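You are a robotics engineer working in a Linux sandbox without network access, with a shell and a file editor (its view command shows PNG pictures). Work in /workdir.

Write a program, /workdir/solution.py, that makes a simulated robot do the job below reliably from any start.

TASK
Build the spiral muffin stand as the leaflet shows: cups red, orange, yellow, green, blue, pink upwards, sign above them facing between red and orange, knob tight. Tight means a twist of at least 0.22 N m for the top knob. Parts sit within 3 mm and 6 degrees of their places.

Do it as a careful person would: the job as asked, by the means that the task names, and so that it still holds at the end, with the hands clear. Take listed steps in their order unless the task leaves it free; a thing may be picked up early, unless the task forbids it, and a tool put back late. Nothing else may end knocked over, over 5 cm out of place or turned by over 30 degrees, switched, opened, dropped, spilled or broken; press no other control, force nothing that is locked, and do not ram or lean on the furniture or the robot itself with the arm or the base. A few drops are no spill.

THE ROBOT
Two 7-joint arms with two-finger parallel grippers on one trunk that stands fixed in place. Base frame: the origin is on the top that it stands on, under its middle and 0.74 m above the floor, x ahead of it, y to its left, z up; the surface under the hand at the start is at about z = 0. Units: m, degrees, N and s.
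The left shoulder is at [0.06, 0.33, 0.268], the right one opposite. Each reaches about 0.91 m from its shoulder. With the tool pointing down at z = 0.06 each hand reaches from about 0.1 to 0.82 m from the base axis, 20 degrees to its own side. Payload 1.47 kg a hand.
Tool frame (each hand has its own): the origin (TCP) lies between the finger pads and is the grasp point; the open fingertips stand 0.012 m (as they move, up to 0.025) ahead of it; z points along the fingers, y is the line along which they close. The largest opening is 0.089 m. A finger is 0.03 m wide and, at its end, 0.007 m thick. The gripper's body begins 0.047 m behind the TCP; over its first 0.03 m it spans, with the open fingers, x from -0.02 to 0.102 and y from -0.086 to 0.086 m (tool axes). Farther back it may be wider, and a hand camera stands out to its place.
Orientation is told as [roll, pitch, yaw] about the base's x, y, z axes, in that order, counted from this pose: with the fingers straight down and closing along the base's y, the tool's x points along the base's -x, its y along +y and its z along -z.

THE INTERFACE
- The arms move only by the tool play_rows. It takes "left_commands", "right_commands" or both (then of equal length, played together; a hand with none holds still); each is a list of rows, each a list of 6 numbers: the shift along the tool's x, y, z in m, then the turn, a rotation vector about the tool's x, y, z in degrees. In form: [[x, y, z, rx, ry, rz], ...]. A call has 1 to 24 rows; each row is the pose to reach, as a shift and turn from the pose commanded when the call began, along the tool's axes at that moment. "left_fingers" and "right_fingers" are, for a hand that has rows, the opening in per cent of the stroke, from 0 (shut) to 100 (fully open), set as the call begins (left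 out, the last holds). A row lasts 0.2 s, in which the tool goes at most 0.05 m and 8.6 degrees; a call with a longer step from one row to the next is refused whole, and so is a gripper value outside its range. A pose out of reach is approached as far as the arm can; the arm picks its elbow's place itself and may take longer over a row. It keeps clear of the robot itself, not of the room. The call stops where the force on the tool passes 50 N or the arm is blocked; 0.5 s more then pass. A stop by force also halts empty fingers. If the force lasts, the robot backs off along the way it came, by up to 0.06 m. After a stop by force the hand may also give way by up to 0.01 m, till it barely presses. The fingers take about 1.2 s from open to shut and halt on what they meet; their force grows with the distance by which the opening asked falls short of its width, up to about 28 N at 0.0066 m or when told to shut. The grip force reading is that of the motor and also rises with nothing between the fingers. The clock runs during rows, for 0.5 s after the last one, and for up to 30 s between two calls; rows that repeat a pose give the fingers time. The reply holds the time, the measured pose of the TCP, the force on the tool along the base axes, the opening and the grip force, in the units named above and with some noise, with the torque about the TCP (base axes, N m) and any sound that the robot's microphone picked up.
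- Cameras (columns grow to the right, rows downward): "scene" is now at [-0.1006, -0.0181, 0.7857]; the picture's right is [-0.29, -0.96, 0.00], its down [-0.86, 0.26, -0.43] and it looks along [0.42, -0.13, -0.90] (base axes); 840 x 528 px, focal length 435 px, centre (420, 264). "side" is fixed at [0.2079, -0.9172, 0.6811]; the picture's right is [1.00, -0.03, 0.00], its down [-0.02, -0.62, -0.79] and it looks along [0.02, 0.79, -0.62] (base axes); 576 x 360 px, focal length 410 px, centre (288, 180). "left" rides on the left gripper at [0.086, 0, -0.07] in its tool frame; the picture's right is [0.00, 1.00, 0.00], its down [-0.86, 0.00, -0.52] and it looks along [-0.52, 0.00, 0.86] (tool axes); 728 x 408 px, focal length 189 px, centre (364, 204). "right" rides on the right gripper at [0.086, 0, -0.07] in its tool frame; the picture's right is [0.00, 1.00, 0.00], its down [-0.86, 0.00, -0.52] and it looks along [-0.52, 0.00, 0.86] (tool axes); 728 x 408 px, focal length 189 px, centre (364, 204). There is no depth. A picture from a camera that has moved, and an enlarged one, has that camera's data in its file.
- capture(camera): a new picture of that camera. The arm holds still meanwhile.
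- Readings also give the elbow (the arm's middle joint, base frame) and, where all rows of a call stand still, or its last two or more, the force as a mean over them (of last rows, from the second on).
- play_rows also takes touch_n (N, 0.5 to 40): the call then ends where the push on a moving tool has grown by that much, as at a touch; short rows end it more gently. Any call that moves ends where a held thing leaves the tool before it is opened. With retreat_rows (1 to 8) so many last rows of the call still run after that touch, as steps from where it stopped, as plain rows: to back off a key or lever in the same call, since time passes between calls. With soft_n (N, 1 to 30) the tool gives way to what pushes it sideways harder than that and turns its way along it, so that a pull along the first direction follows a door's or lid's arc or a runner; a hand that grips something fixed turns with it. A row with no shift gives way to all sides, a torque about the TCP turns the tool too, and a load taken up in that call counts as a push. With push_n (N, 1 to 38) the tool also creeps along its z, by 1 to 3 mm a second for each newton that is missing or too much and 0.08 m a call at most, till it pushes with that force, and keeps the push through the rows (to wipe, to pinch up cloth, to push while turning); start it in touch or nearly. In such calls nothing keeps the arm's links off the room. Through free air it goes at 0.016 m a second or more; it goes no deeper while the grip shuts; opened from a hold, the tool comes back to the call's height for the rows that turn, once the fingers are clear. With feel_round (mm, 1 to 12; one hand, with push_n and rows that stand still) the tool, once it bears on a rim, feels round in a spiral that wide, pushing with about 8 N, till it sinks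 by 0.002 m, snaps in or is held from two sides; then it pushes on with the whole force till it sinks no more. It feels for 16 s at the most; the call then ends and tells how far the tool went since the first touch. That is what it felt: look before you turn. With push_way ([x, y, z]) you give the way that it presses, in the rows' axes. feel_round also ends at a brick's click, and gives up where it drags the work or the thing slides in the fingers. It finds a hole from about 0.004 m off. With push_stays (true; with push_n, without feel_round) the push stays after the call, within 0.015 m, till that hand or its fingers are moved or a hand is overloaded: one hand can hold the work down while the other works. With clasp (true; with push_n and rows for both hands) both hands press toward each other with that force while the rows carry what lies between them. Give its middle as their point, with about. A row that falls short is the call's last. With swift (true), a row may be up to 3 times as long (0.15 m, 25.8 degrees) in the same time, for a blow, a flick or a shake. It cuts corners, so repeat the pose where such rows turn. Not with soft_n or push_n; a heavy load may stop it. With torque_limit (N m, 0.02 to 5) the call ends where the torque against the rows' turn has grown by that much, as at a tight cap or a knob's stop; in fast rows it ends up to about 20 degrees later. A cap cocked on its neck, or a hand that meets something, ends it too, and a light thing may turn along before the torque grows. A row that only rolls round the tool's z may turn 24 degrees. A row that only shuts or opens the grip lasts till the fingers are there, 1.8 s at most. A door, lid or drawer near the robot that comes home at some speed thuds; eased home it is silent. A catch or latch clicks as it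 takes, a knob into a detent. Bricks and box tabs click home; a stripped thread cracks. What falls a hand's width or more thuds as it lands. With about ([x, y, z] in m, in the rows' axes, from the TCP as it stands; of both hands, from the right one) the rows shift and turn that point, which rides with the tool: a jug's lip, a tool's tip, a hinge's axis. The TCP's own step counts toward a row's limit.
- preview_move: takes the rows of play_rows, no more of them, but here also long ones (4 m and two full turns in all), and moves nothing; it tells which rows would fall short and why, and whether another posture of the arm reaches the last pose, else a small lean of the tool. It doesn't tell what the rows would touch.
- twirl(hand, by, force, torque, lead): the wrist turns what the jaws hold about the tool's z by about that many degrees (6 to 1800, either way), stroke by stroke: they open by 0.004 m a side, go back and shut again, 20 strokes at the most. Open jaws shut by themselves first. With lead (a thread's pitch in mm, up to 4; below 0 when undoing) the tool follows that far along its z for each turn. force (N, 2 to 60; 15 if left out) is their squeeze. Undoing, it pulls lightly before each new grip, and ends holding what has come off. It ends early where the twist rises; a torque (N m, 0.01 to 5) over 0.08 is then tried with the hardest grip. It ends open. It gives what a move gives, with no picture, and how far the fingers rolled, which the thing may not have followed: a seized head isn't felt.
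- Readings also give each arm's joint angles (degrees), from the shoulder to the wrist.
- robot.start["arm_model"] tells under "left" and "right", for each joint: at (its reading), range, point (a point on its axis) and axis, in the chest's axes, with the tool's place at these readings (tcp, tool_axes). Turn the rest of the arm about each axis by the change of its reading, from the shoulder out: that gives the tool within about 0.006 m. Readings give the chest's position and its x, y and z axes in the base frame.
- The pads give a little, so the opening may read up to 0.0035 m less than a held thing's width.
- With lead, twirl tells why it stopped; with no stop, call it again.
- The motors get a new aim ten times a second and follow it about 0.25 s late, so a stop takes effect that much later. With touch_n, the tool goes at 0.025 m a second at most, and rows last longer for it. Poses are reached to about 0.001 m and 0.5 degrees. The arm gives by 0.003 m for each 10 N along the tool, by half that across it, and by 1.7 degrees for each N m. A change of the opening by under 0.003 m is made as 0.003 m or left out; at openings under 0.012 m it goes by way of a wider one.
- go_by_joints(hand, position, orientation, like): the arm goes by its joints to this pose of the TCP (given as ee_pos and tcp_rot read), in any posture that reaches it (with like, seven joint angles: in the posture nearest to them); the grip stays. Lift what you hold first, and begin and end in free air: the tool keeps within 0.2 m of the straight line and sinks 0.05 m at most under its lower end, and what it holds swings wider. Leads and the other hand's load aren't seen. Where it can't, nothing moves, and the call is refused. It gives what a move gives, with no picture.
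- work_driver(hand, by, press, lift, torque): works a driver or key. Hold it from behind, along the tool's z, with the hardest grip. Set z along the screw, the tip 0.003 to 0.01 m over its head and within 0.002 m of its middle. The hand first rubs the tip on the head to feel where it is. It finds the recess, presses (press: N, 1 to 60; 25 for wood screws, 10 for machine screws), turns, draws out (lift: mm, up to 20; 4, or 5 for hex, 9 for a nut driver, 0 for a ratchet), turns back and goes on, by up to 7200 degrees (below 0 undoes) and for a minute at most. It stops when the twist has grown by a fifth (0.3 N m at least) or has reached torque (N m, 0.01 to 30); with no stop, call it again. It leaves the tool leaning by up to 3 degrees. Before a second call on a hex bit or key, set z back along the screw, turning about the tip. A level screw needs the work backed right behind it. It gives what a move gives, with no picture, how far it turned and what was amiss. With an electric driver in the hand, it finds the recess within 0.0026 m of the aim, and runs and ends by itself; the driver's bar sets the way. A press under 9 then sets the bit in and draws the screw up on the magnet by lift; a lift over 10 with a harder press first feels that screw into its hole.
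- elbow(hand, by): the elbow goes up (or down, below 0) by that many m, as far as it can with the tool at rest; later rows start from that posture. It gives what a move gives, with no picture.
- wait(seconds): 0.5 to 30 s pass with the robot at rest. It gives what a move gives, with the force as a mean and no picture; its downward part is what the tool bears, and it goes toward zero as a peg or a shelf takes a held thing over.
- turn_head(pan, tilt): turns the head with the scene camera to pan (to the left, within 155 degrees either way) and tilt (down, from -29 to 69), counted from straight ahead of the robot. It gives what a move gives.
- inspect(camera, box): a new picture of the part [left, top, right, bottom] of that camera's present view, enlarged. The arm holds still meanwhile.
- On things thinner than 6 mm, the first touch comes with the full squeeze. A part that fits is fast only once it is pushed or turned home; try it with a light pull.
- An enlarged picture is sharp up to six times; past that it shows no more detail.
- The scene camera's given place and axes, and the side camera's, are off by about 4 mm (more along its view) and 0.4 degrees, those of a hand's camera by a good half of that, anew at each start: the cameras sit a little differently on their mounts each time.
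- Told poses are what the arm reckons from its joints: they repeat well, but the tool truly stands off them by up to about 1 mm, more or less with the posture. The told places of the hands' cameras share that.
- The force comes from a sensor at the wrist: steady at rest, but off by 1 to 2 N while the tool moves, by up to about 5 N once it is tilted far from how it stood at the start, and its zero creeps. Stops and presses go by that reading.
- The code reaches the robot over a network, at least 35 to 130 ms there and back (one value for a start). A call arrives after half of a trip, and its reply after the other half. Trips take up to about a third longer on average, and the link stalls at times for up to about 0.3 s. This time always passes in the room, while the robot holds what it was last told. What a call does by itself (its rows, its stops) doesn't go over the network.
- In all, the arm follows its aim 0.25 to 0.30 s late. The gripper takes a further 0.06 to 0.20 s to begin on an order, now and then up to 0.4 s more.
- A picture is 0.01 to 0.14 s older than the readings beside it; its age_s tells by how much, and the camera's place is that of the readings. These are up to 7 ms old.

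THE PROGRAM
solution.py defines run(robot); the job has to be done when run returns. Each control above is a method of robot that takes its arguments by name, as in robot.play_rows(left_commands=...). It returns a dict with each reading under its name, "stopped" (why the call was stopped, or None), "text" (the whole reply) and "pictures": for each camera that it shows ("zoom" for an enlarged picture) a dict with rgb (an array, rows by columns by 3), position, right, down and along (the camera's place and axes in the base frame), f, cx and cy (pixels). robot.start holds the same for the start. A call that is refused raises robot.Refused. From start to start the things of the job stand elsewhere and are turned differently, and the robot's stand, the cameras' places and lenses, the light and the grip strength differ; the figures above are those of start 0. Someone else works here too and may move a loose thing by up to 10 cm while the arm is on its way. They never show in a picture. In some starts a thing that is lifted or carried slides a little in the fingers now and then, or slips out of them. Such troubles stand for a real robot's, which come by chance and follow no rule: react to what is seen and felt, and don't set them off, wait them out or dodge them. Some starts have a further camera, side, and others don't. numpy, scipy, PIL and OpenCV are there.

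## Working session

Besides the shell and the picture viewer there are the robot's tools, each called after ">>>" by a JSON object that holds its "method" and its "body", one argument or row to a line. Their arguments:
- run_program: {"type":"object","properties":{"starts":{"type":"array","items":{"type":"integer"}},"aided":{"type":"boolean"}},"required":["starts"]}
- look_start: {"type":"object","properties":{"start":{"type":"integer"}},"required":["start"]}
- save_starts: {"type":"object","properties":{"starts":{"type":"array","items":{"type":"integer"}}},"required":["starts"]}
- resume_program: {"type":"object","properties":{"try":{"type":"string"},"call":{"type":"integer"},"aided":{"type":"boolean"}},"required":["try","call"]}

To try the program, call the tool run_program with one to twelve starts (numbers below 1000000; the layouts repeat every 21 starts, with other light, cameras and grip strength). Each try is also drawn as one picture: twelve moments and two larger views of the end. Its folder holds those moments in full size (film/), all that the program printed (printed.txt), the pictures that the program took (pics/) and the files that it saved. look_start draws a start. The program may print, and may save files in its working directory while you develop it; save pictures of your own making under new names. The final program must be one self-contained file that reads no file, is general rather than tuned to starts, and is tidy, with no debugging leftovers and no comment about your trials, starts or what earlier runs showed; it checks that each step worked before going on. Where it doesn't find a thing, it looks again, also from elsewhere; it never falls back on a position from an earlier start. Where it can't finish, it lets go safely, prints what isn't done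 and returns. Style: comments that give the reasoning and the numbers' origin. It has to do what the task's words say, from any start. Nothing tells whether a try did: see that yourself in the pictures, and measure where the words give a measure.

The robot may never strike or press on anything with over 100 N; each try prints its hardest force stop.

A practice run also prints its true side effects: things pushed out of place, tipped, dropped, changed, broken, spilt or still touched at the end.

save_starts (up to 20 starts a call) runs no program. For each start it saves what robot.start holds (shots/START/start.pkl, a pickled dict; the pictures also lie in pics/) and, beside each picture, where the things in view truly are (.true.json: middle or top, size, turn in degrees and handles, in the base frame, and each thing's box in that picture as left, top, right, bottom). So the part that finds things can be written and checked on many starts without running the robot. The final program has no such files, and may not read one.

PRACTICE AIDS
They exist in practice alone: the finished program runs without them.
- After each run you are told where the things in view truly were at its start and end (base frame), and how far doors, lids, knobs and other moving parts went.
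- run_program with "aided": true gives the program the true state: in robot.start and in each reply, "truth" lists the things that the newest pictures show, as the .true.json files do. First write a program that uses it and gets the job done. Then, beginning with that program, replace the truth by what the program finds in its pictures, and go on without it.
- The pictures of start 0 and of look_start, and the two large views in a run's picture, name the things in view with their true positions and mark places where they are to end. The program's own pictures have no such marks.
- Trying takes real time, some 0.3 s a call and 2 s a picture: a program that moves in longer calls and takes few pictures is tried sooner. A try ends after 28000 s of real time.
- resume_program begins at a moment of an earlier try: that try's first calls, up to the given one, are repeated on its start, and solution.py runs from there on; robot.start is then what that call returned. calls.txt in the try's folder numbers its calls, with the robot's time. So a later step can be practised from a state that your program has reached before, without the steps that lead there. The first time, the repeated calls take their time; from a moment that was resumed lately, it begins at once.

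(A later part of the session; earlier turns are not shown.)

```bash
cd /workdir; ls; wc -l src/*.py; cat src/a_base.py src/b_shape.py src/c_parts.py
```

```text
build.py
dev
mont.py
pics
runs
shots
solution.py
src
start0
   81 src/a_base.py
   94 src/b_shape.py
  143 src/c_parts.py
  118 src/d_arm.py
  218 src/e_room.py
  124 src/f_view.py
  162 src/f_yfind.py
   93 src/g_rig.py
  179 src/h_eyes.py
  227 src/i_plan.py
  317 src/j_job.py
 1756 total
import contextlib
import copy
import functools
import itertools
from dataclasses import dataclass

import cv2
import numpy as np
from scipy import ndimage
from scipy.spatial import ConvexHull
from scipy.spatial.transform import Rotation

# ---------------------------------------------------------------------------------------------
# Poses: 4 x 4 matrices in metres; angles are degrees unless a name or docstring says otherwise.
# ---------------------------------------------------------------------------------------------
HANDS = ("left", "right")
OTHER = {"left": "right", "right": "left"}
TOOL_DOWN = np.diag([-1.0, 1.0, -1.0])  # the tool's axes at roll = pitch = yaw = 0
UP = np.array([0.0, 0.0, 1.0])


def pose_of(position=(0, 0, 0), axes=np.eye(3)):
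    pose = np.eye(4)
    pose[:3, :3], pose[:3, 3] = axes, position
    return pose


def turn(axis, angle):
    return Rotation.from_euler(axis, angle, degrees=True).as_matrix()


def upright(x, y, z, yaw):
    return pose_of((x, y, z), turn("z", yaw))


def nudge(change):
    """The pose for a shift (first three numbers) and a rotation vector (last three)."""
    return pose_of(change[:3], Rotation.from_rotvec(change[3:6], degrees=True).as_matrix())


def change_of(pose):
    return np.r_[pose[:3, 3], Rotation.from_matrix(pose[:3, :3]).as_rotvec(degrees=True)]


def shifted(pose, shift):
    return pose_of(pose[:3, 3] + shift, pose[:3, :3])


def inverse(pose):
    return pose_of(-pose[:3, 3] @ pose[:3, :3], pose[:3, :3].T)


def apply(pose, points):
    return np.asarray(points) @ pose[:3, :3].T + pose[:3, 3]


def yaw_of(pose):
    return np.degrees(np.arctan2(pose[1, 0] - pose[0, 1], pose[0, 0] + pose[1, 1]))


def lean_of(pose):
    return np.degrees(np.arccos(np.clip(pose[2, 2], -1, 1)))


def wrap(angle, period=360.0):
    return (angle + period / 2) % period - period / 2


def heading(angle):
    angle = np.radians(angle)
    return np.stack([np.cos(angle), np.sin(angle), np.zeros_like(angle)], -1)


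def unit(vectors):
    return vectors / np.maximum(np.linalg.norm(vectors, axis=-1, keepdims=True), 1e-12)


def apart(a, b):
    """The level distance between two poses."""
    return np.linalg.norm(a[:2, 3] - b[:2, 3])


# ---------------------------------------------------------------------------------------------
# Shapes: the edges that a camera can see of a thing, and the convex solids that hide them.
# ---------------------------------------------------------------------------------------------
class Shape:
    """A thing in its own frame, built from convex solids. Sizes are given in millimetres."""

    def __init__(self, spacing=1.5):
        self.spacing = spacing
        self.points, self.tangents = np.empty((0, 3)), np.empty((0, 3))
        self.planes, self.firsts = np.empty((0, 4)), []  # all solids' faces, and each solid's first
        self.cones, self.rounded = [], np.empty(0, bool)

    def _add_edge(self, points, tangents, rounded=False):
        self.points, self.rounded = np.r_[self.points, points / 1000], np.r_[self.rounded, np.full(len(points), rounded)]
        self.tangents = np.r_[self.tangents, unit(tangents)]

    def _add_solid(self, corners):
        planes = np.unique(ConvexHull(corners / 1000).equations.round(7), axis=0)
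        planes[:, 3] += 0.00012  # a little smaller, so that a solid does not hide its own edges
        self.firsts.append(len(self.planes))
        self.planes = np.r_[self.planes, planes]

    def line(self, a, b):
        count = int(np.linalg.norm(b - a) / self.spacing)
        share = (np.arange(count)[:, None] + 0.5) / max(count, 1)
        self._add_edge(a + share * (b - a), np.tile(b - a, (count, 1)))
        return self

    def outline(self, corners):
        for a, b in zip(corners, np.roll(corners, 1, 0)):
            self.line(a, b)
        return self

    def circle(self, radius, z, x=0.0, rounded=False):
        angles = np.linspace(0, 360, int(2 * np.pi * radius / self.spacing), endpoint=False)
        self._add_edge(heading(angles) * radius + (x, 0, z), heading(angles + 90), rounded)
        return self

    def turned(self, profile, x=0.0, dome=np.inf):
        """A convex solid of revolution from its (radius, height) corners, lowest first. Corners
        higher than dome are rounded: they show only as part of the outline."""
        ring = heading(np.arange(0, 360, 15.0))
        self._add_solid(np.concatenate([ring * radius + (x, 0, z) for radius, z in profile]))
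        for radius, z in profile:
            self.circle(radius, z, x, z > dome)
        self.cones += [np.r_[x, low, high] / 1000 for low, high in zip(profile, profile[1:])]
        return self

    def prism(self, low, high):
        self._add_solid(np.r_[low, high])
        for a, b in zip(low, high):
            self.line(a, b)
        return self.outline(low).outline(high)

    def box(self, xs, ys, zs):
        plan = [(xs[0], ys[0]), (xs[1], ys[0]), (xs[1], ys[1]), (xs[0], ys[1])]
        return self.prism(*(np.c_[plan, np.full(4, float(z))] for z in zs))

    def hides(self, points, eye):
        """Which points lie behind or inside this thing, seen from the eye (own frame)."""
        start = self.planes[:, :3] @ points.T + self.planes[:, 3:]
        slope = (self.planes @ np.r_[eye, 1])[:, None] - start
        crossing = -start / np.where(np.abs(slope) < 1e-12, 1e-12, slope)
        enters = np.maximum.reduceat(np.where(slope < 0, crossing, 0), self.firsts)
        leaves = np.minimum.reduceat(np.where(slope >= 0, crossing, 1), self.firsts)
        return (enters.clip(0) < leaves.clip(None, 1)).any(0)

    def edges(self, eye):
        """Points and directions of the edges and round flanks that the eye sees (own frame)."""
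        soft, shown = self.points[self.rounded], ~self.rounded
        if len(soft):
            shown[self.rounded] = ~self.hides(soft + 0.005 * unit(soft - eye), eye)
        points, tangents = [self.points[shown]], [self.tangents[shown]]
        for x, r0, z0, r1, z1 in self.cones:
            count = int(1000 * np.hypot(r1 - r0, z1 - z0) / self.spacing)
            reach = max(np.hypot(eye[0] - x, eye[1]), 1e-9)
            # The sight line grazes a cone where its radius, carried on to the eye's height,
            # is the eye's distance from the axis times the cosine of the angle between them.
            cosine = (r0 + (r1 - r0) * (eye[2] - z0) / (z1 - z0)) / reach
            for side in (-1, 1) if count and abs(cosine) < 1 else ():
                out = heading(np.degrees(np.arctan2(eye[1], eye[0] - x) + side * np.arccos(cosine)))
                a, b = out * r0 + (x, 0, z0), out * r1 + (x, 0, z1)
                points.append(a + (np.arange(count)[:, None] + 0.5) / count * (b - a))
                tangents.append(np.tile(unit(b - a), (count, 1)))
        points, tangents = np.concatenate(points), np.concatenate(tangents)
        seen = ~self.hides(points, eye)
        return points[seen], tangents[seen]


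def hexagon(across_flats, z, yaw=0.0):
    """Corners of a hexagon with a flat facing along yaw."""
    return heading(np.arange(30, 390, 60.0) + yaw) * across_flats / np.sqrt(3) + (0, 0, z)



# ---------------------------------------------------------------------------------------------
# The kit. Sizes were measured in enlarged pictures of the parts and between the fingers. A
# part's frame lies in the middle of its underside, with x along an arm or out of the sign's face.
# ---------------------------------------------------------------------------------------------
POST_FLATS, HOLE_FLATS = 14.0, 14.4  # mm across the flats: 0.2 mm and 3 degrees of play
POST_SHOULDER, POST_TIP = 0.223, 0.243  # where the full hexagon ends, and the stud on top of it
FOOT_TOP = 0.022
PEG_OUT, PEG_SEAT = 0.085, 0.0065  # a cup's place on its arm
COLOURS = ("red", "orange", "yellow", "green", "blue", "pink")


@dataclass(eq=False)
class Kind:
    shape: Shape
    bulk: list  # upright cylinders that enclose it: x, y, radius, height in mm
    height: float  # of the piece that the fingers hold
    width: float = 0.0  # between the fingers
    floor: float = 0.002  # the fingers stay this far over its underside
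    period: float = 0.0  # the turn after which it looks the same; 0 if it is round
    middle: float = 0.0  # x of the middle between the fingers


def ring_shape(radius, height, chamfer, hole_yaw=0.0):
    profile = [(radius, chamfer), (radius, height - chamfer), (radius - chamfer, height)]
    return Shape().turned(profile).outline(hexagon(HOLE_FLATS, height, hole_yaw))


def post_shape():
    shape = Shape().prism(hexagon(POST_FLATS, 22), hexagon(POST_FLATS, 223))
    shape.prism(hexagon(POST_FLATS, 223), hexagon(8.8, 229.3))
    return shape.turned([(4, 229.3), (4, 240), (3, 243)])


POST = Kind(post_shape(), [(0, 0, 8.1, 243)], POST_TIP, period=60)
FOOT = Kind(Shape(6).turned([(82, 0), (82, 13)]),
            [(0, 0, 82, 15), (0, 0, 65, 19), (0, 0, 40, 22)], FOOT_TOP)
THICK = Kind(ring_shape(18, 18, 0.9), [(0, 0, 18, 18)], 0.018, 0.036, period=60)
THIN = Kind(ring_shape(15, 8, 0.6), [(0, 0, 15, 8)], 0.008, 0.030, period=60)
ARM = Kind(ring_shape(15, 26, 0.6).box((12, 75), (-8, 8), (0, 5.8))
           .turned([(13, 0), (13, 7)], 85).turned([(3.8, 7), (2.9, 16)], 85),
           [(0, 0, 15, 26), (85, 0, 13, 7), (85, 0, 4, 16)] + [(x, 0, 9, 6) for x in range(20, 75, 12)],
           0.026, 0.030, floor=0.009, period=360)  # held above its bar, so from any side
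ARM_END = Kind(ARM.shape, ARM.bulk, 0.007, 0.026, floor=0.0015, period=360, middle=PEG_OUT)  # held by its disc
SIGN = Kind(ring_shape(15, 26, 0.6, 30).box((14.5, 17.5), (-38, 38), (0, 26)),
            [(0, 0, 15, 26)] + [(16, y, 5, 26) for y in range(-36, 37, 12)],
            0.026, 0.0325, floor=0.009, period=360, middle=0.00125)
CUP = Kind(Shape().turned([(13, 0), (13, 10)]).turned([(25.5, 10.5), (28.7, 28)]).circle(27.3, 28),
           [(0, 0, 29, 28)], 0.028, 0.0575, floor=0.010)
KNOB = Kind(Shape().turned([(11, 0), (11, 16.5)]).turned([(17, 16.5), (17, 27.5), (12, 31.5)]),
            [(0, 0, 17, 32)], 0.0275, 0.034, floor=0.014)
TIN = Kind(Shape(6).turned([(99, 0), (99, 86)]), [(0, 0, 103, 92), (0, 0, 16, 115)], 0.086)
KIT = {"foot": FOOT, "thick collar": THICK, "arm": ARM, "sign": SIGN, "thin collar": THIN, "knob": KNOB,
       **{colour + " cup": CUP for colour in COLOURS}, "red tin": TIN, "green tin": TIN}


@dataclass(eq=False)
class Part:
    name: str
    kind: Kind
    pose: np.ndarray

    def solids(self):
        """Its bulk as the planner's solids (see gap_to)."""
        bulk = np.array(self.kind.bulk) / 1000
        middles = apply(self.pose, bulk * (1, 1, 0, 0.5) @ np.eye(4)[:, [0, 1, 3]])
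        sine = np.sin(np.radians(lean_of(self.pose)))
        radius, half = bulk[:, 2], bulk[:, 3] / 2
        return np.c_[middles, radius + half * sine, half + radius * sine, 0 * half]


class Group:
    """Parts that stand firmly together, as one shape in the given frame."""

    def __init__(self, parts, frame):
        self.members = [(part.kind.shape, inverse(frame) @ part.pose) for part in parts]

    def edges(self, eye):
        found = []
        for shape, pose in self.members:
            points, tangents = shape.edges(apply(inverse(pose), eye))
            edges = np.c_[apply(pose, points), tangents @ pose[:3, :3].T]
            for other, place in self.members:
                if place is not pose:
                    edges = edges[~other.hides(apply(inverse(place), edges[:, :3]), apply(inverse(place), eye))]
            found.append(edges)
        return np.hsplit(np.concatenate(found), 2)


# ---------------------------------------------------------------------------------------------
# The gripper, in its tool frame, from the robot's data and from side views.
# ---------------------------------------------------------------------------------------------
STROKE = 0.0887
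PAD_HALF = 0.016


def tip_ahead(opening):
    """How far the fingertips stand ahead of the TCP: they swing on 55 mm links as they shut."""
    return np.sqrt(0.055 ** 2 - (0.0355 - (STROKE - opening) / 2) ** 2) - 0.030


@functools.cache
def hand_boxes(opening):
    """The hand as boxes (x, y and z ranges in mm): body, block, camera, strut, plug, flange, fingers."""
    boxes = [((-20, 29), (-50, 50), (-80, -48)), ((-37, 37), (-50, 50), (-152, -80)),
             ((-56, -32), (-16, 16), (-120, -83)), ((72, 108), (-13, 13), (-100, -66)),
             ((37, 80), (-8, 8), (-130, -95)), ((-15, 15), (-55, 55), (-175, -152)), ((-38, 38), (-38, 38), (-240, -152))]
    pad, tip = 500 * opening, 1000 * tip_ahead(opening)
    for thick, back, front in ((7, 9, 0), (14, 36, 9), (34, 60, 36), (44, 110, 60)):
        for side in (-1, 1):
            boxes.append(((-16, 16), sorted((side * pad, side * (pad + thick))), (tip - back, tip - front)))
    return boxes


@functools.cache
def hand_shape(opening):
    """What of the hand can stand in its own camera's view: the body and the fingers."""
    shape, boxes = Shape(50), hand_boxes(opening)
    for box in boxes[:1] + boxes[-8:]:
        shape.box(*box)
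    return shape


@functools.cache
def hand_balls(opening):
    """The hand as balls (x, y, z, radius) that fill its boxes and bulge a little towards the edges."""
    balls = []
    for box in np.array(hand_boxes(opening)):
        radius = np.diff(box).min() / 2
        steps = [np.linspace(low + radius, high - radius, int(np.ceil((high - low) / radius / 1.4 - 0.5)))
                 for low, high in box]
        balls += [(*centre, radius + min(0.2 * radius, 3)) for centre in itertools.product(*steps)]
    return np.array(balls) / 1000


def grasp_of(kind, azimuth, tilt):
    """The tool's pose in a part's frame. The fingers lean by tilt towards azimuth, with the
    camera behind them. The part's top meets the pads' middle line, as deep as its floor allows."""
    axes = turn("z", azimuth) @ turn("y", -tilt) @ TOOL_DOWN
    tilt = np.radians(tilt)
    depth = (kind.height - kind.floor - PAD_HALF * abs(np.sin(tilt))) / np.cos(tilt)
    return pose_of((kind.middle, 0, kind.height) - axes[:, 2] * (tip_ahead(kind.width) - depth), axes)
```

```bash
cd /workdir; cat src/d_arm.py src/e_room.py
```

```text
# ---------------------------------------------------------------------------------------------
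# The arms: where their links are, and which joint angles reach a pose.
# ---------------------------------------------------------------------------------------------
# Capsules round the right arm's links as pictures show them: the joint that carries it (from 0),
# its two ends from that joint with the arm upright, and its radius, in mm. The left is mirrored.
CAPSULES = [
    (0, (0, 0, -250), (0, 0, 0), 47), (0, (0, 0, 0), (0, 100, 0), 48),
    (1, (0, 100, 0), (0, 100, 110), 45), (1, (0, 100, 110), (0, 0, 110), 47), (1, (0, 0, 110), (0, 0, 200), 47),
    (2, (0, 0, -90), (52, 0, 0), 48), (2, (52, 0, 0), (52, -90, 0), 44),
    (3, (0, -90, 0), (-78, -90, 80), 40), (3, (-78, -90, 80), (-78, 0, 80), 44), (3, (-78, 0, 80), (-78, 0, 180), 44),
    (4, (0, 0, -160), (0, 0, -130), 42), (4, (0, 0, -130), (0, -70, -60), 35),
    (4, (0, -70, -60), (0, -70, 0), 36), (4, (0, -70, 0), (0, 0, 0), 40),
    (5, (0, 0, 0), (-76, 0, 0), 42), (5, (-76, 0, -10), (-76, 0, 0), 40)]


def balls_along(a, b, radius):
    """A capsule as balls, three quarters of their radius apart (metres from millimetres)."""
    count = int(np.ceil(np.linalg.norm(np.subtract(b, a)) / (0.75 * radius))) + 1
    return np.c_[np.linspace(a, b, count), np.full(count, radius)] / 1000


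def turns_about(axis, angles):
    """Rotation matrices about one unit axis, for an array of angles."""
    cross = np.cross(np.eye(3), axis)
    angles = np.radians(angles)[..., None, None]
    return np.eye(3) + np.sin(angles) * cross + (1 - np.cos(angles)) * (cross @ cross)


class Arm:
    def __init__(self, model, chest):
        # Turn the told chain back, joint by joint, to the upright arm at which all readings are 0.
        points, axes = np.array(model["point"]) + chest, unit(np.array(model["axis"]))
        tcp, tool = np.array(model["tcp"]) + chest, np.array(model["tool_axes"]).T
        for i, reading in enumerate(model["at"]):
            back = turns_about(axes[i], -reading)
            points[i + 1:] = (points[i + 1:] - points[i]) @ back.T + points[i]
            axes[i + 1:] = axes[i + 1:] @ back.T
            tcp, tool = back @ (tcp - points[i]) + points[i], back @ tool
        self.shoulder, self.axes, self.tool = points[0], axes.round(), tool.round()
        self.offsets = np.diff(np.r_[points, [tcp]], axis=0) * (1, 0, 1)
        self.low, self.high = np.array(model["range"]).T
        self.hand = self.axes[0, 2]  # +1 for the right arm, -1 for its mirror image
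        balls = [balls_along(a, b, radius) * (1, self.hand, 1, 1) for _, a, b, radius in CAPSULES]
        self.links = np.repeat([capsule[0] for capsule in CAPSULES], [len(b) for b in balls])
        self.centres, self.radii = np.concatenate(balls)[:, :3], np.concatenate(balls)[:, 3]

    def frames(self, joints):
        """For rows of joint angles: the poses of the seven links and of the tool."""
        joints = np.atleast_2d(joints)
        frames = np.tile(np.eye(4), (len(joints), 8, 1, 1))
        axes, place = np.eye(3), self.shoulder
        for i in range(7):
            axes = axes @ turns_about(self.axes[i], joints[:, i])
            frames[:, i, :3, :3], frames[:, i, :3, 3] = axes, place
            place = place + axes @ self.offsets[i]
        frames[:, 7, :3, :3], frames[:, 7, :3, 3] = axes @ self.tool, place
        return frames

    def balls(self, frames):
        own = frames[:, self.links]
        return (own[..., :3, :3] @ self.centres[..., None])[..., 0] + own[..., :3, 3]

    def slack(self, joints):
        """Degrees to the nearest end of a joint's range, a stretched elbow or a straight wrist
        (where the arm loses a direction). The elbow's offsets make it stretched at 23 degrees."""
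        ends = np.minimum(joints - self.low, self.high - joints).min(-1)
        return np.minimum(ends, np.minimum(joints[..., 3] - 35, np.abs(joints[..., 5]) + 5))

    def postures(self, tools):
        """Joint angles that reach these tool poses, and the index of the pose for each.

        The spare joint is taken to be the last one. Its angle fixes the wrist point, whose
        distance from the shoulder fixes the elbow's angle; the arm then swivels about the line
        between them until the forearm is square to the wrist's axis (two ways)."""
        index, last, way = (grid.ravel() for grid in np.meshgrid(
            np.arange(len(tools)), np.arange(-165, 166, 5.0), (-1, 1), indexing="ij"))
        flange = tools[index, :3, :3] @ self.tool.T
        wrist = flange @ turns_about(self.axes[6], -last)
        line = tools[index, :3, 3] - flange @ self.offsets[6] - wrist @ self.offsets[5] - self.shoulder
        upper, fore = self.offsets[:3].sum(0), self.offsets[3:5].sum(0)
        cosine = ((line ** 2).sum(1) - upper @ upper - fore @ fore) / (2 * np.hypot(*upper[::2]) * np.hypot(*fore[::2]))
        elbow = np.degrees(np.arccos(cosine.clip(-1, 1)) + np.arctan2(*upper[::2]) - np.arctan2(*fore[::2]))
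        bend = turns_about(self.axes[3], elbow)
        own = unit(upper + bend @ fore)
        own = np.stack([own, np.broadcast_to(self.axes[3], own.shape), np.cross(own, self.axes[3])], 2)
        forearm = (bend[:, None, :, 2] @ own)[:, 0]
        line, hinge = unit(line), wrist[:, :, 1]
        along = (line * hinge).sum(1)
        swivel = -forearm[:, 0] * along / (forearm[:, 2] * np.sqrt(1 - along ** 2) + 1e-12)
        first = unit(hinge - along[:, None] * line)
        third = swivel[:, None] * first + (way * np.sqrt((1 - swivel ** 2).clip(0)))[:, None] * np.cross(line, first)
        found = (np.abs(cosine) < 1) & (np.abs(swivel) < 1)
        top = (np.stack([line, np.cross(third, line), third], 2) @ own.transpose(0, 2, 1))[found]
        rest = (top @ bend[found]).transpose(0, 2, 1) @ wrist[found]
        joints = np.degrees(np.c_[
            np.arctan2(top[:, 1, 2], top[:, 0, 2]), np.arccos(top[:, 2, 2].clip(-1, 1)),
            np.arctan2(top[:, 2, 1], -top[:, 2, 0]), np.radians(elbow[found]),
            np.arctan2(-rest[:, 0, 1], rest[:, 1, 1]), np.arctan2(-rest[:, 2, 0], rest[:, 2, 2])])
        joints = np.c_[joints * (self.hand, 1, self.hand, 1, self.hand, 1), last[found]]
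        # The upper arm lies the same with the shoulder turned half round and bent the other way.
        joints = np.r_[joints, wrap(joints * (1, -1, 1, 1, 1, 1, 1) + (180, 0, 180, 0, 0, 0, 0))]
        return joints, np.tile(index[found], 2)

    def follow(self, joints, tools):
        """The joint angles after rows to these nearby poses: the arm takes the least joint motion.
        A pose that is missed by 2 mm or more gives angles out of every range."""
        for _ in range(4):
            frames = self.frames(joints)
            axes = (frames[:, :7, :3, :3] @ self.axes[..., None])[..., 0]
            levers = frames[:, 7:, :3, 3] - frames[:, :7, :3, 3]
            rates = np.concatenate([np.cross(axes, levers), axes], 2)
            twist = Rotation.from_matrix(tools[:, :3, :3] @ frames[:, 7, :3, :3].transpose(0, 2, 1))
            miss = np.c_[tools[:, :3, 3] - frames[:, 7, :3, 3], twist.as_rotvec()]
            step = rates @ np.linalg.solve(rates.transpose(0, 2, 1) @ rates + 1e-5 * np.eye(6), miss[..., None])
            joints = joints + np.degrees(step[..., 0]).clip(-20, 20)
        return np.where(np.abs(miss).max(1, keepdims=True) < 0.002, joints, 360.0)


# ---------------------------------------------------------------------------------------------
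# The room: the robot keeps clear of itself only, so every move is checked here first.
# ---------------------------------------------------------------------------------------------
FAR = 0.04  # wider gaps are all the same to the planner
CELL, CORNER, CELLS = 0.01, np.array([-0.4, -1.2, 0.0]), (140, 240, 46)  # the map of clutter
BENT = 6  # with a straighter shoulder a pose does not tell its first and third joint apart
TALLEST = 0.35  # the leaflet, 0.3 m high, is the tallest thing on the table


def gap_to(points, solids):
    """Distance to solids: upright cylinders (middle, radius, half height), padded by a sixth number."""
    offset = points - solids[..., :3]
    side = np.hypot(offset[..., 0], offset[..., 1]) - solids[..., 3]
    rise = np.abs(offset[..., 2]) - solids[..., 4]
    return np.hypot(side.clip(0), rise.clip(0)) + np.maximum(side, rise).clip(None, 0) - solids[..., 5]


def as_solids(centres, radii):
    return np.concatenate([centres, np.broadcast_to(np.c_[0 * radii, 0 * radii, radii], centres.shape)], -1)


def least_gap(centres, radii, solids):
    """For each row of balls, the least gap to the solids (one set for all rows, or one each)."""
    solids = np.broadcast_to(solids, (len(centres),) + solids.shape[-2:])
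    middle = centres.mean(1, keepdims=True)
    spread = (np.linalg.norm(centres - middle, axis=2) + radii).max(1, keepdims=True)
    rows, near = np.nonzero(gap_to(middle, solids) < spread + FAR)
    gaps = np.full(len(centres), FAR)
    for at in range(0, len(rows), 4000):
        row, solid = rows[at:at + 4000], near[at:at + 4000]
        np.minimum.at(gaps, row, (gap_to(centres[row], solids[row, solid, None]) - radii).min(1))
    return gaps


def carry(poses, points):
    """Points (one set, or one for each pose) carried by each of the poses."""
    return points @ poses[:, :3, :3].transpose(0, 2, 1) + poses[:, None, :3, 3]


# The trunk as pictures show it: the mast, the head, the pedestal and the plate on it.
TRUNK = np.r_[balls_along((0, 0, 120), (-170, 0, 750), 30), balls_along((-180, 0, 790), (-110, 0, 790), 60)]
TRUNK = np.r_[as_solids(TRUNK[:, :3], TRUNK[:, 3]), [(0, 0, 0.05, 0.052, 0.05, 0)],
              [(x, 0, 0.105, 0.03, 0.018, 0) for x in np.linspace(-0.08, 0.055, 8)]]
SHY = np.array([0, 0, 0, 0, 0, 0.018])  # the robot halts a hand 20 to 27 mm from a column or the other arm


class Room:
    def __init__(self, rig):
        self.rig, self.arms = rig, rig.arms
        self.parts = []  # all that is known to stand on the table or on the stand
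        self.rests = {hand: rig.joints(hand) for hand in HANDS}  # each arm's posture while the other moves
        self.barred = {hand: [] for hand in HANDS}  # tool poses that the robot turned out not to reach
        self.random = np.random.default_rng(0)
        plinths = [(*arm.shoulder[:2], 0.006, 0.063, 0.006, 0) for arm in self.arms.values()]
        sockets = [(arm.shoulder[0] - 0.065, arm.shoulder[1], 0.03, 0.03, 0.03, 0) for arm in self.arms.values()]
        self.trunk = np.r_[TRUNK, plinths, sockets]
        self.set_clutter(np.zeros(CELLS[:2]))

    def now(self):
        """The room with the arms where they stand, in place of where they rest."""
        room = copy.copy(self)
        room.rests = {hand: self.rig.joints(hand) for hand in HANDS}
        return room

    def set_clutter(self, heights):
        """Takes the heights of all that is no part of the job: tins, leaflet, walls."""
        self.heights = heights
        free = (np.arange(CELLS[2]) + 0.5) * CELL > heights[..., None]
        self.clutter = np.ones(CELLS) if free.all() else (ndimage.distance_transform_edt(free) - 0.5) * CELL

    def clutter_gap(self, centres, radii):
        cells = np.moveaxis((centres - CORNER) / CELL - 0.5, -1, 0)
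        return (ndimage.map_coordinates(self.clutter, cells, order=1, mode="nearest") - radii).min(-1)

    def solids(self, spared=()):
        return np.concatenate([np.empty((0, 6))] + [part.solids() for part in self.parts if part not in spared])

    def body(self, hand, joints):
        """That arm's links and its open hand, as solids."""
        arm, balls = self.arms[hand], hand_balls(STROKE)
        frames = arm.frames(joints)
        return as_solids(arm.balls(frames)[0], arm.radii), as_solids(apply(frames[0, 7], balls[:, :3]), balls[:, 3])

    def others(self, hand):
        """The robot without that arm."""
        return np.r_[self.trunk, np.concatenate(self.body(OTHER[hand], self.rests[OTHER[hand]])) + SHY]

    def hand_gaps(self, hand, tools, opening, load, spared=(), rise=0.0):
        """Gaps of the hand and its load (points in the tool frame) to the room and to the rest of
        the robot, on the whole way straight up by rise."""
        sweep = np.array([0, 0, -rise / 2, 0, rise / 2, 0])
        solids, others = self.solids(spared) + sweep, self.others(hand) + sweep
        balls = hand_balls(opening)
        centres, radii = carry(tools, balls[:, :3]), balls[:, 3]
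        room = np.minimum(least_gap(centres, radii, solids), self.clutter_gap(centres, radii))
        if load is not None:
            # A part may pass closer than the hand may: the kit leaves it little more room itself.
            points, column = carry(tools, load), np.r_[self.arms[hand].shoulder[:2], 0.15, 0.047, 0.16, 0]
            gap = least_gap(points, 0.0, np.r_[solids, others, [column + sweep]])
            room = np.minimum(room, np.minimum(gap, self.clutter_gap(points, 0.0)) + 0.005)
        return room, least_gap(centres, radii, others)

    def link_gaps(self, hand, joints, opening, load=None):
        """Gaps of the arm's links to the room and to the robot, the arm's own hand included."""
        arm, solids, others = self.arms[hand], self.solids(), self.others(hand)
        frames = arm.frames(joints)
        centres = arm.balls(frames)
        swings = (arm.links > 0) | (arm.centres[:, 1] != 0)  # all but the column
        own = as_solids(centres, arm.radii) + SHY * ~swings[:, None]
        room = np.minimum(self.clutter_gap(centres[:, swings], arm.radii[swings]),
                          (centres[:, swings, 2] - arm.radii[swings]).min(1))
        robot = np.full(len(frames), FAR)
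        for links, behind in (((0, 1), -1), ((2, 3), 0), ((4, 5), 1)):
            group = swings & np.isin(arm.links, links)
            balls = centres[:, group], arm.radii[group]
            room = np.minimum(room, least_gap(*balls, solids))
            robot = np.minimum(robot, least_gap(*balls, others))
            robot = np.minimum(robot, least_gap(*balls, own[:, arm.links <= behind]))
        balls = hand_balls(opening)
        off_wrist = own[:, (arm.links < 4) | (arm.centres[:, 2] < -0.09)]
        robot = np.minimum(robot, least_gap(carry(frames[:, 7], balls[:, :3]), balls[:, 3], off_wrist))
        if load is not None:
            room = np.minimum(room, least_gap(carry(frames[:, 7], load), -0.008, own[:, swings & (arm.links < 4)]))
        return room, robot

    def posture_costs(self, hand, joints, opening, load=None):
        """Low for roomy postures, endless for those under the margins. The links keep 12 mm from
        the room, since the arm's posture is foreseen only to a degree or two."""
        room, robot = self.link_gaps(hand, joints, opening, load)
        slack = self.arms[hand].slack(joints)
        costs = 3 * np.exp(-room / 0.012) + 2 * np.exp(-robot / 0.012) + 2 * np.exp(-slack.clip(0) / 12)
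        costs += 0.1 * ((joints[:, [0, 2, 4]] / (120, 90, 60)) ** 2).sum(1)  # an untwisted arm is preferred
        return np.where((room > 0.012) & (robot > 0.004) & (slack > 8), costs, np.inf)

    def visits(self, hand, goals, rise, opening, loads=None, spared=()):
        """For each tool pose: the cost of coming straight down to it from rise above, and the
        joint angles to begin with. The hand may touch the spared parts."""
        arm = self.arms[hand]
        room, robot = self.hand_gaps(hand, goals, opening, loads, spared, rise)
        overhung = np.minimum(*self.hand_gaps(hand, goals, opening, loads, spared, rise + 0.12)) < 0  # hard to get at
        hand_costs = 3 * np.exp(-room / 0.008) + 2 * np.exp(-robot / 0.012) + 0.7 * overhung
        for pose in self.barred[hand]:
            robot[np.abs((goals - pose) * (1, 1, 1, 10)).max((1, 2)) < 0.2] = 0  # within 20 mm and 12 degrees
        fits = np.flatnonzero((room > 0.004) & (robot > 0.004))
        best, entries = np.full(len(goals), np.inf), np.zeros((len(goals), 7))
        joints, index = arm.postures(goals[fits])
        usable = (arm.slack(joints) > 8) & (joints[:, 5] > 0) & (np.abs(joints[:, 0]) < 150)
        joints, index = joints[usable], fits[index[usable]]
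        if not len(index):
            return best, entries
        costs = self.posture_costs(hand, joints, opening)
        order = np.lexsort((costs, index))
        rank = np.arange(len(order)) - np.searchsorted(index[order], index[order])
        keep = order[np.isin(rank, (0, 1, 3, 6)) & np.isfinite(costs[order])]  # a few unlike ones for each goal
        joints, index, costs = joints[keep], index[keep], costs[keep]
        for height in np.linspace(0, rise, int(np.ceil(rise / 0.045)) + 1)[1:] if len(keep) else ():
            joints = arm.follow(joints, goals[index] + pose_of((0, 0, height)) - np.eye(4))
            costs = np.maximum(costs, self.posture_costs(hand, joints, opening, None if loads is None else loads[index]))
        costs += 2 * np.exp(-(joints[:, 1] / (1.5 * BENT)) ** 2) + np.where(np.abs(joints[:, 1]) < BENT / 2, np.inf, 0)
        for i in np.argsort(-costs):
            best[index[i]], entries[index[i]] = costs[i] + hand_costs[index[i]], joints[i]
        return best, entries

    def route(self, hand, start, goal, opening, load=None, berth=0.01):
        """Joint angles between which the arm can go straight, from the start to the goal; or None."""
        arm = self.arms[hand]
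        levers = np.array([1.0, 1.0, 0.7, 0.7, 0.4, 0.5, 0.25])  # how far each joint swings the hand

        def gaps(joints):
            tools = arm.frames(joints)[:, 7]
            room, robot = np.minimum(self.hand_gaps(hand, tools, opening, load), self.link_gaps(hand, joints, opening, load))
            lowest = carry(tools, hand_balls(opening)[:, :3] if load is None else load)[..., 2].min(1)
            return np.c_[np.minimum(room, lowest - 0.015), robot, -0.04 * tools[:, 2, 2]]

        ends = np.array([start, goal])
        at_ends = gaps(ends) - 0.002

        def free(joints):
            """30 mm from the room and berth from the robot, with the fingers pointing downwards;
            near an end that has less, the margin grows from there."""
            away = np.linalg.norm((joints[:, None] - ends) * levers, axis=2)
            margins = (at_ends + 0.0003 * away[..., None]).min(1).clip(None, (0.03, berth, 0.012))
            return (gaps(joints) > margins).all(1) & (np.minimum(joints - arm.low, arm.high - joints) > 0).all(1)

        def passable(a, b):
            """Coarsely first, as most ways fail; then at every 1.5 degrees."""
            way = np.linspace(a, b, int(np.linalg.norm((b - a) * levers) / 1.5) + 3)
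            return free(way[4::8]).all() and free(way).all() if len(way) > 16 else free(way).all()

        def grow(tree):
            """Adds branches to a tree of ways: short moves of the tool, mostly upwards, with some
            change of posture, each as far as it is free."""
            stems = [tree[i] for i in (len(tree) * self.random.random(12) ** 0.5).astype(int)]
            roots = np.array([stem[-1] for stem in stems])
            tools = arm.frames(roots)[:, 7]
            tools[:, :3, 3] += self.random.normal((0, 0, 0.05), (0.05, 0.05, 0.03), (12, 3))
            aims = arm.follow(roots + self.random.normal(0, 10, roots.shape), tools)
            aims = np.where(aims < 360, aims, roots + self.random.normal(0, 20, roots.shape))
            ways = np.linspace(roots, roots + (aims - roots).clip(-30, 30), 21, axis=1)
            reached = np.cumprod(free(ways.reshape(-1, 7)).reshape(12, -1), axis=1).sum(1) - 1
            return [stem + [way[last]] for stem, way, last in zip(stems, ways, reached) if last > 6 and abs(way[last, 1]) > BENT]

        # Two trees of ways grow from the ends till a straight way joins them; then corners are cut.
        trees, new = ([[start]], [[goal]]), [[start]]
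        for side in itertools.islice(itertools.cycle((0, 1)), 60):
            for branch in new:
                nearest = min(trees[1 - side], key=lambda other: np.linalg.norm((other[-1] - branch[-1]) * levers))
                if passable(branch[-1], nearest[-1]):
                    way, cut = (branch + nearest[::-1])[::1 - 2 * side], [0]
                    while cut[-1] < len(way) - 1:
                        further = range(len(way) - 1, cut[-1] + 1, -1)
                        cut.append(next((i for i in further if passable(way[cut[-1]], way[i])), cut[-1] + 1))
                    return np.array(way)[cut]
            new = grow(trees[1 - side])
            trees[1 - side].extend(new)
        return None
```

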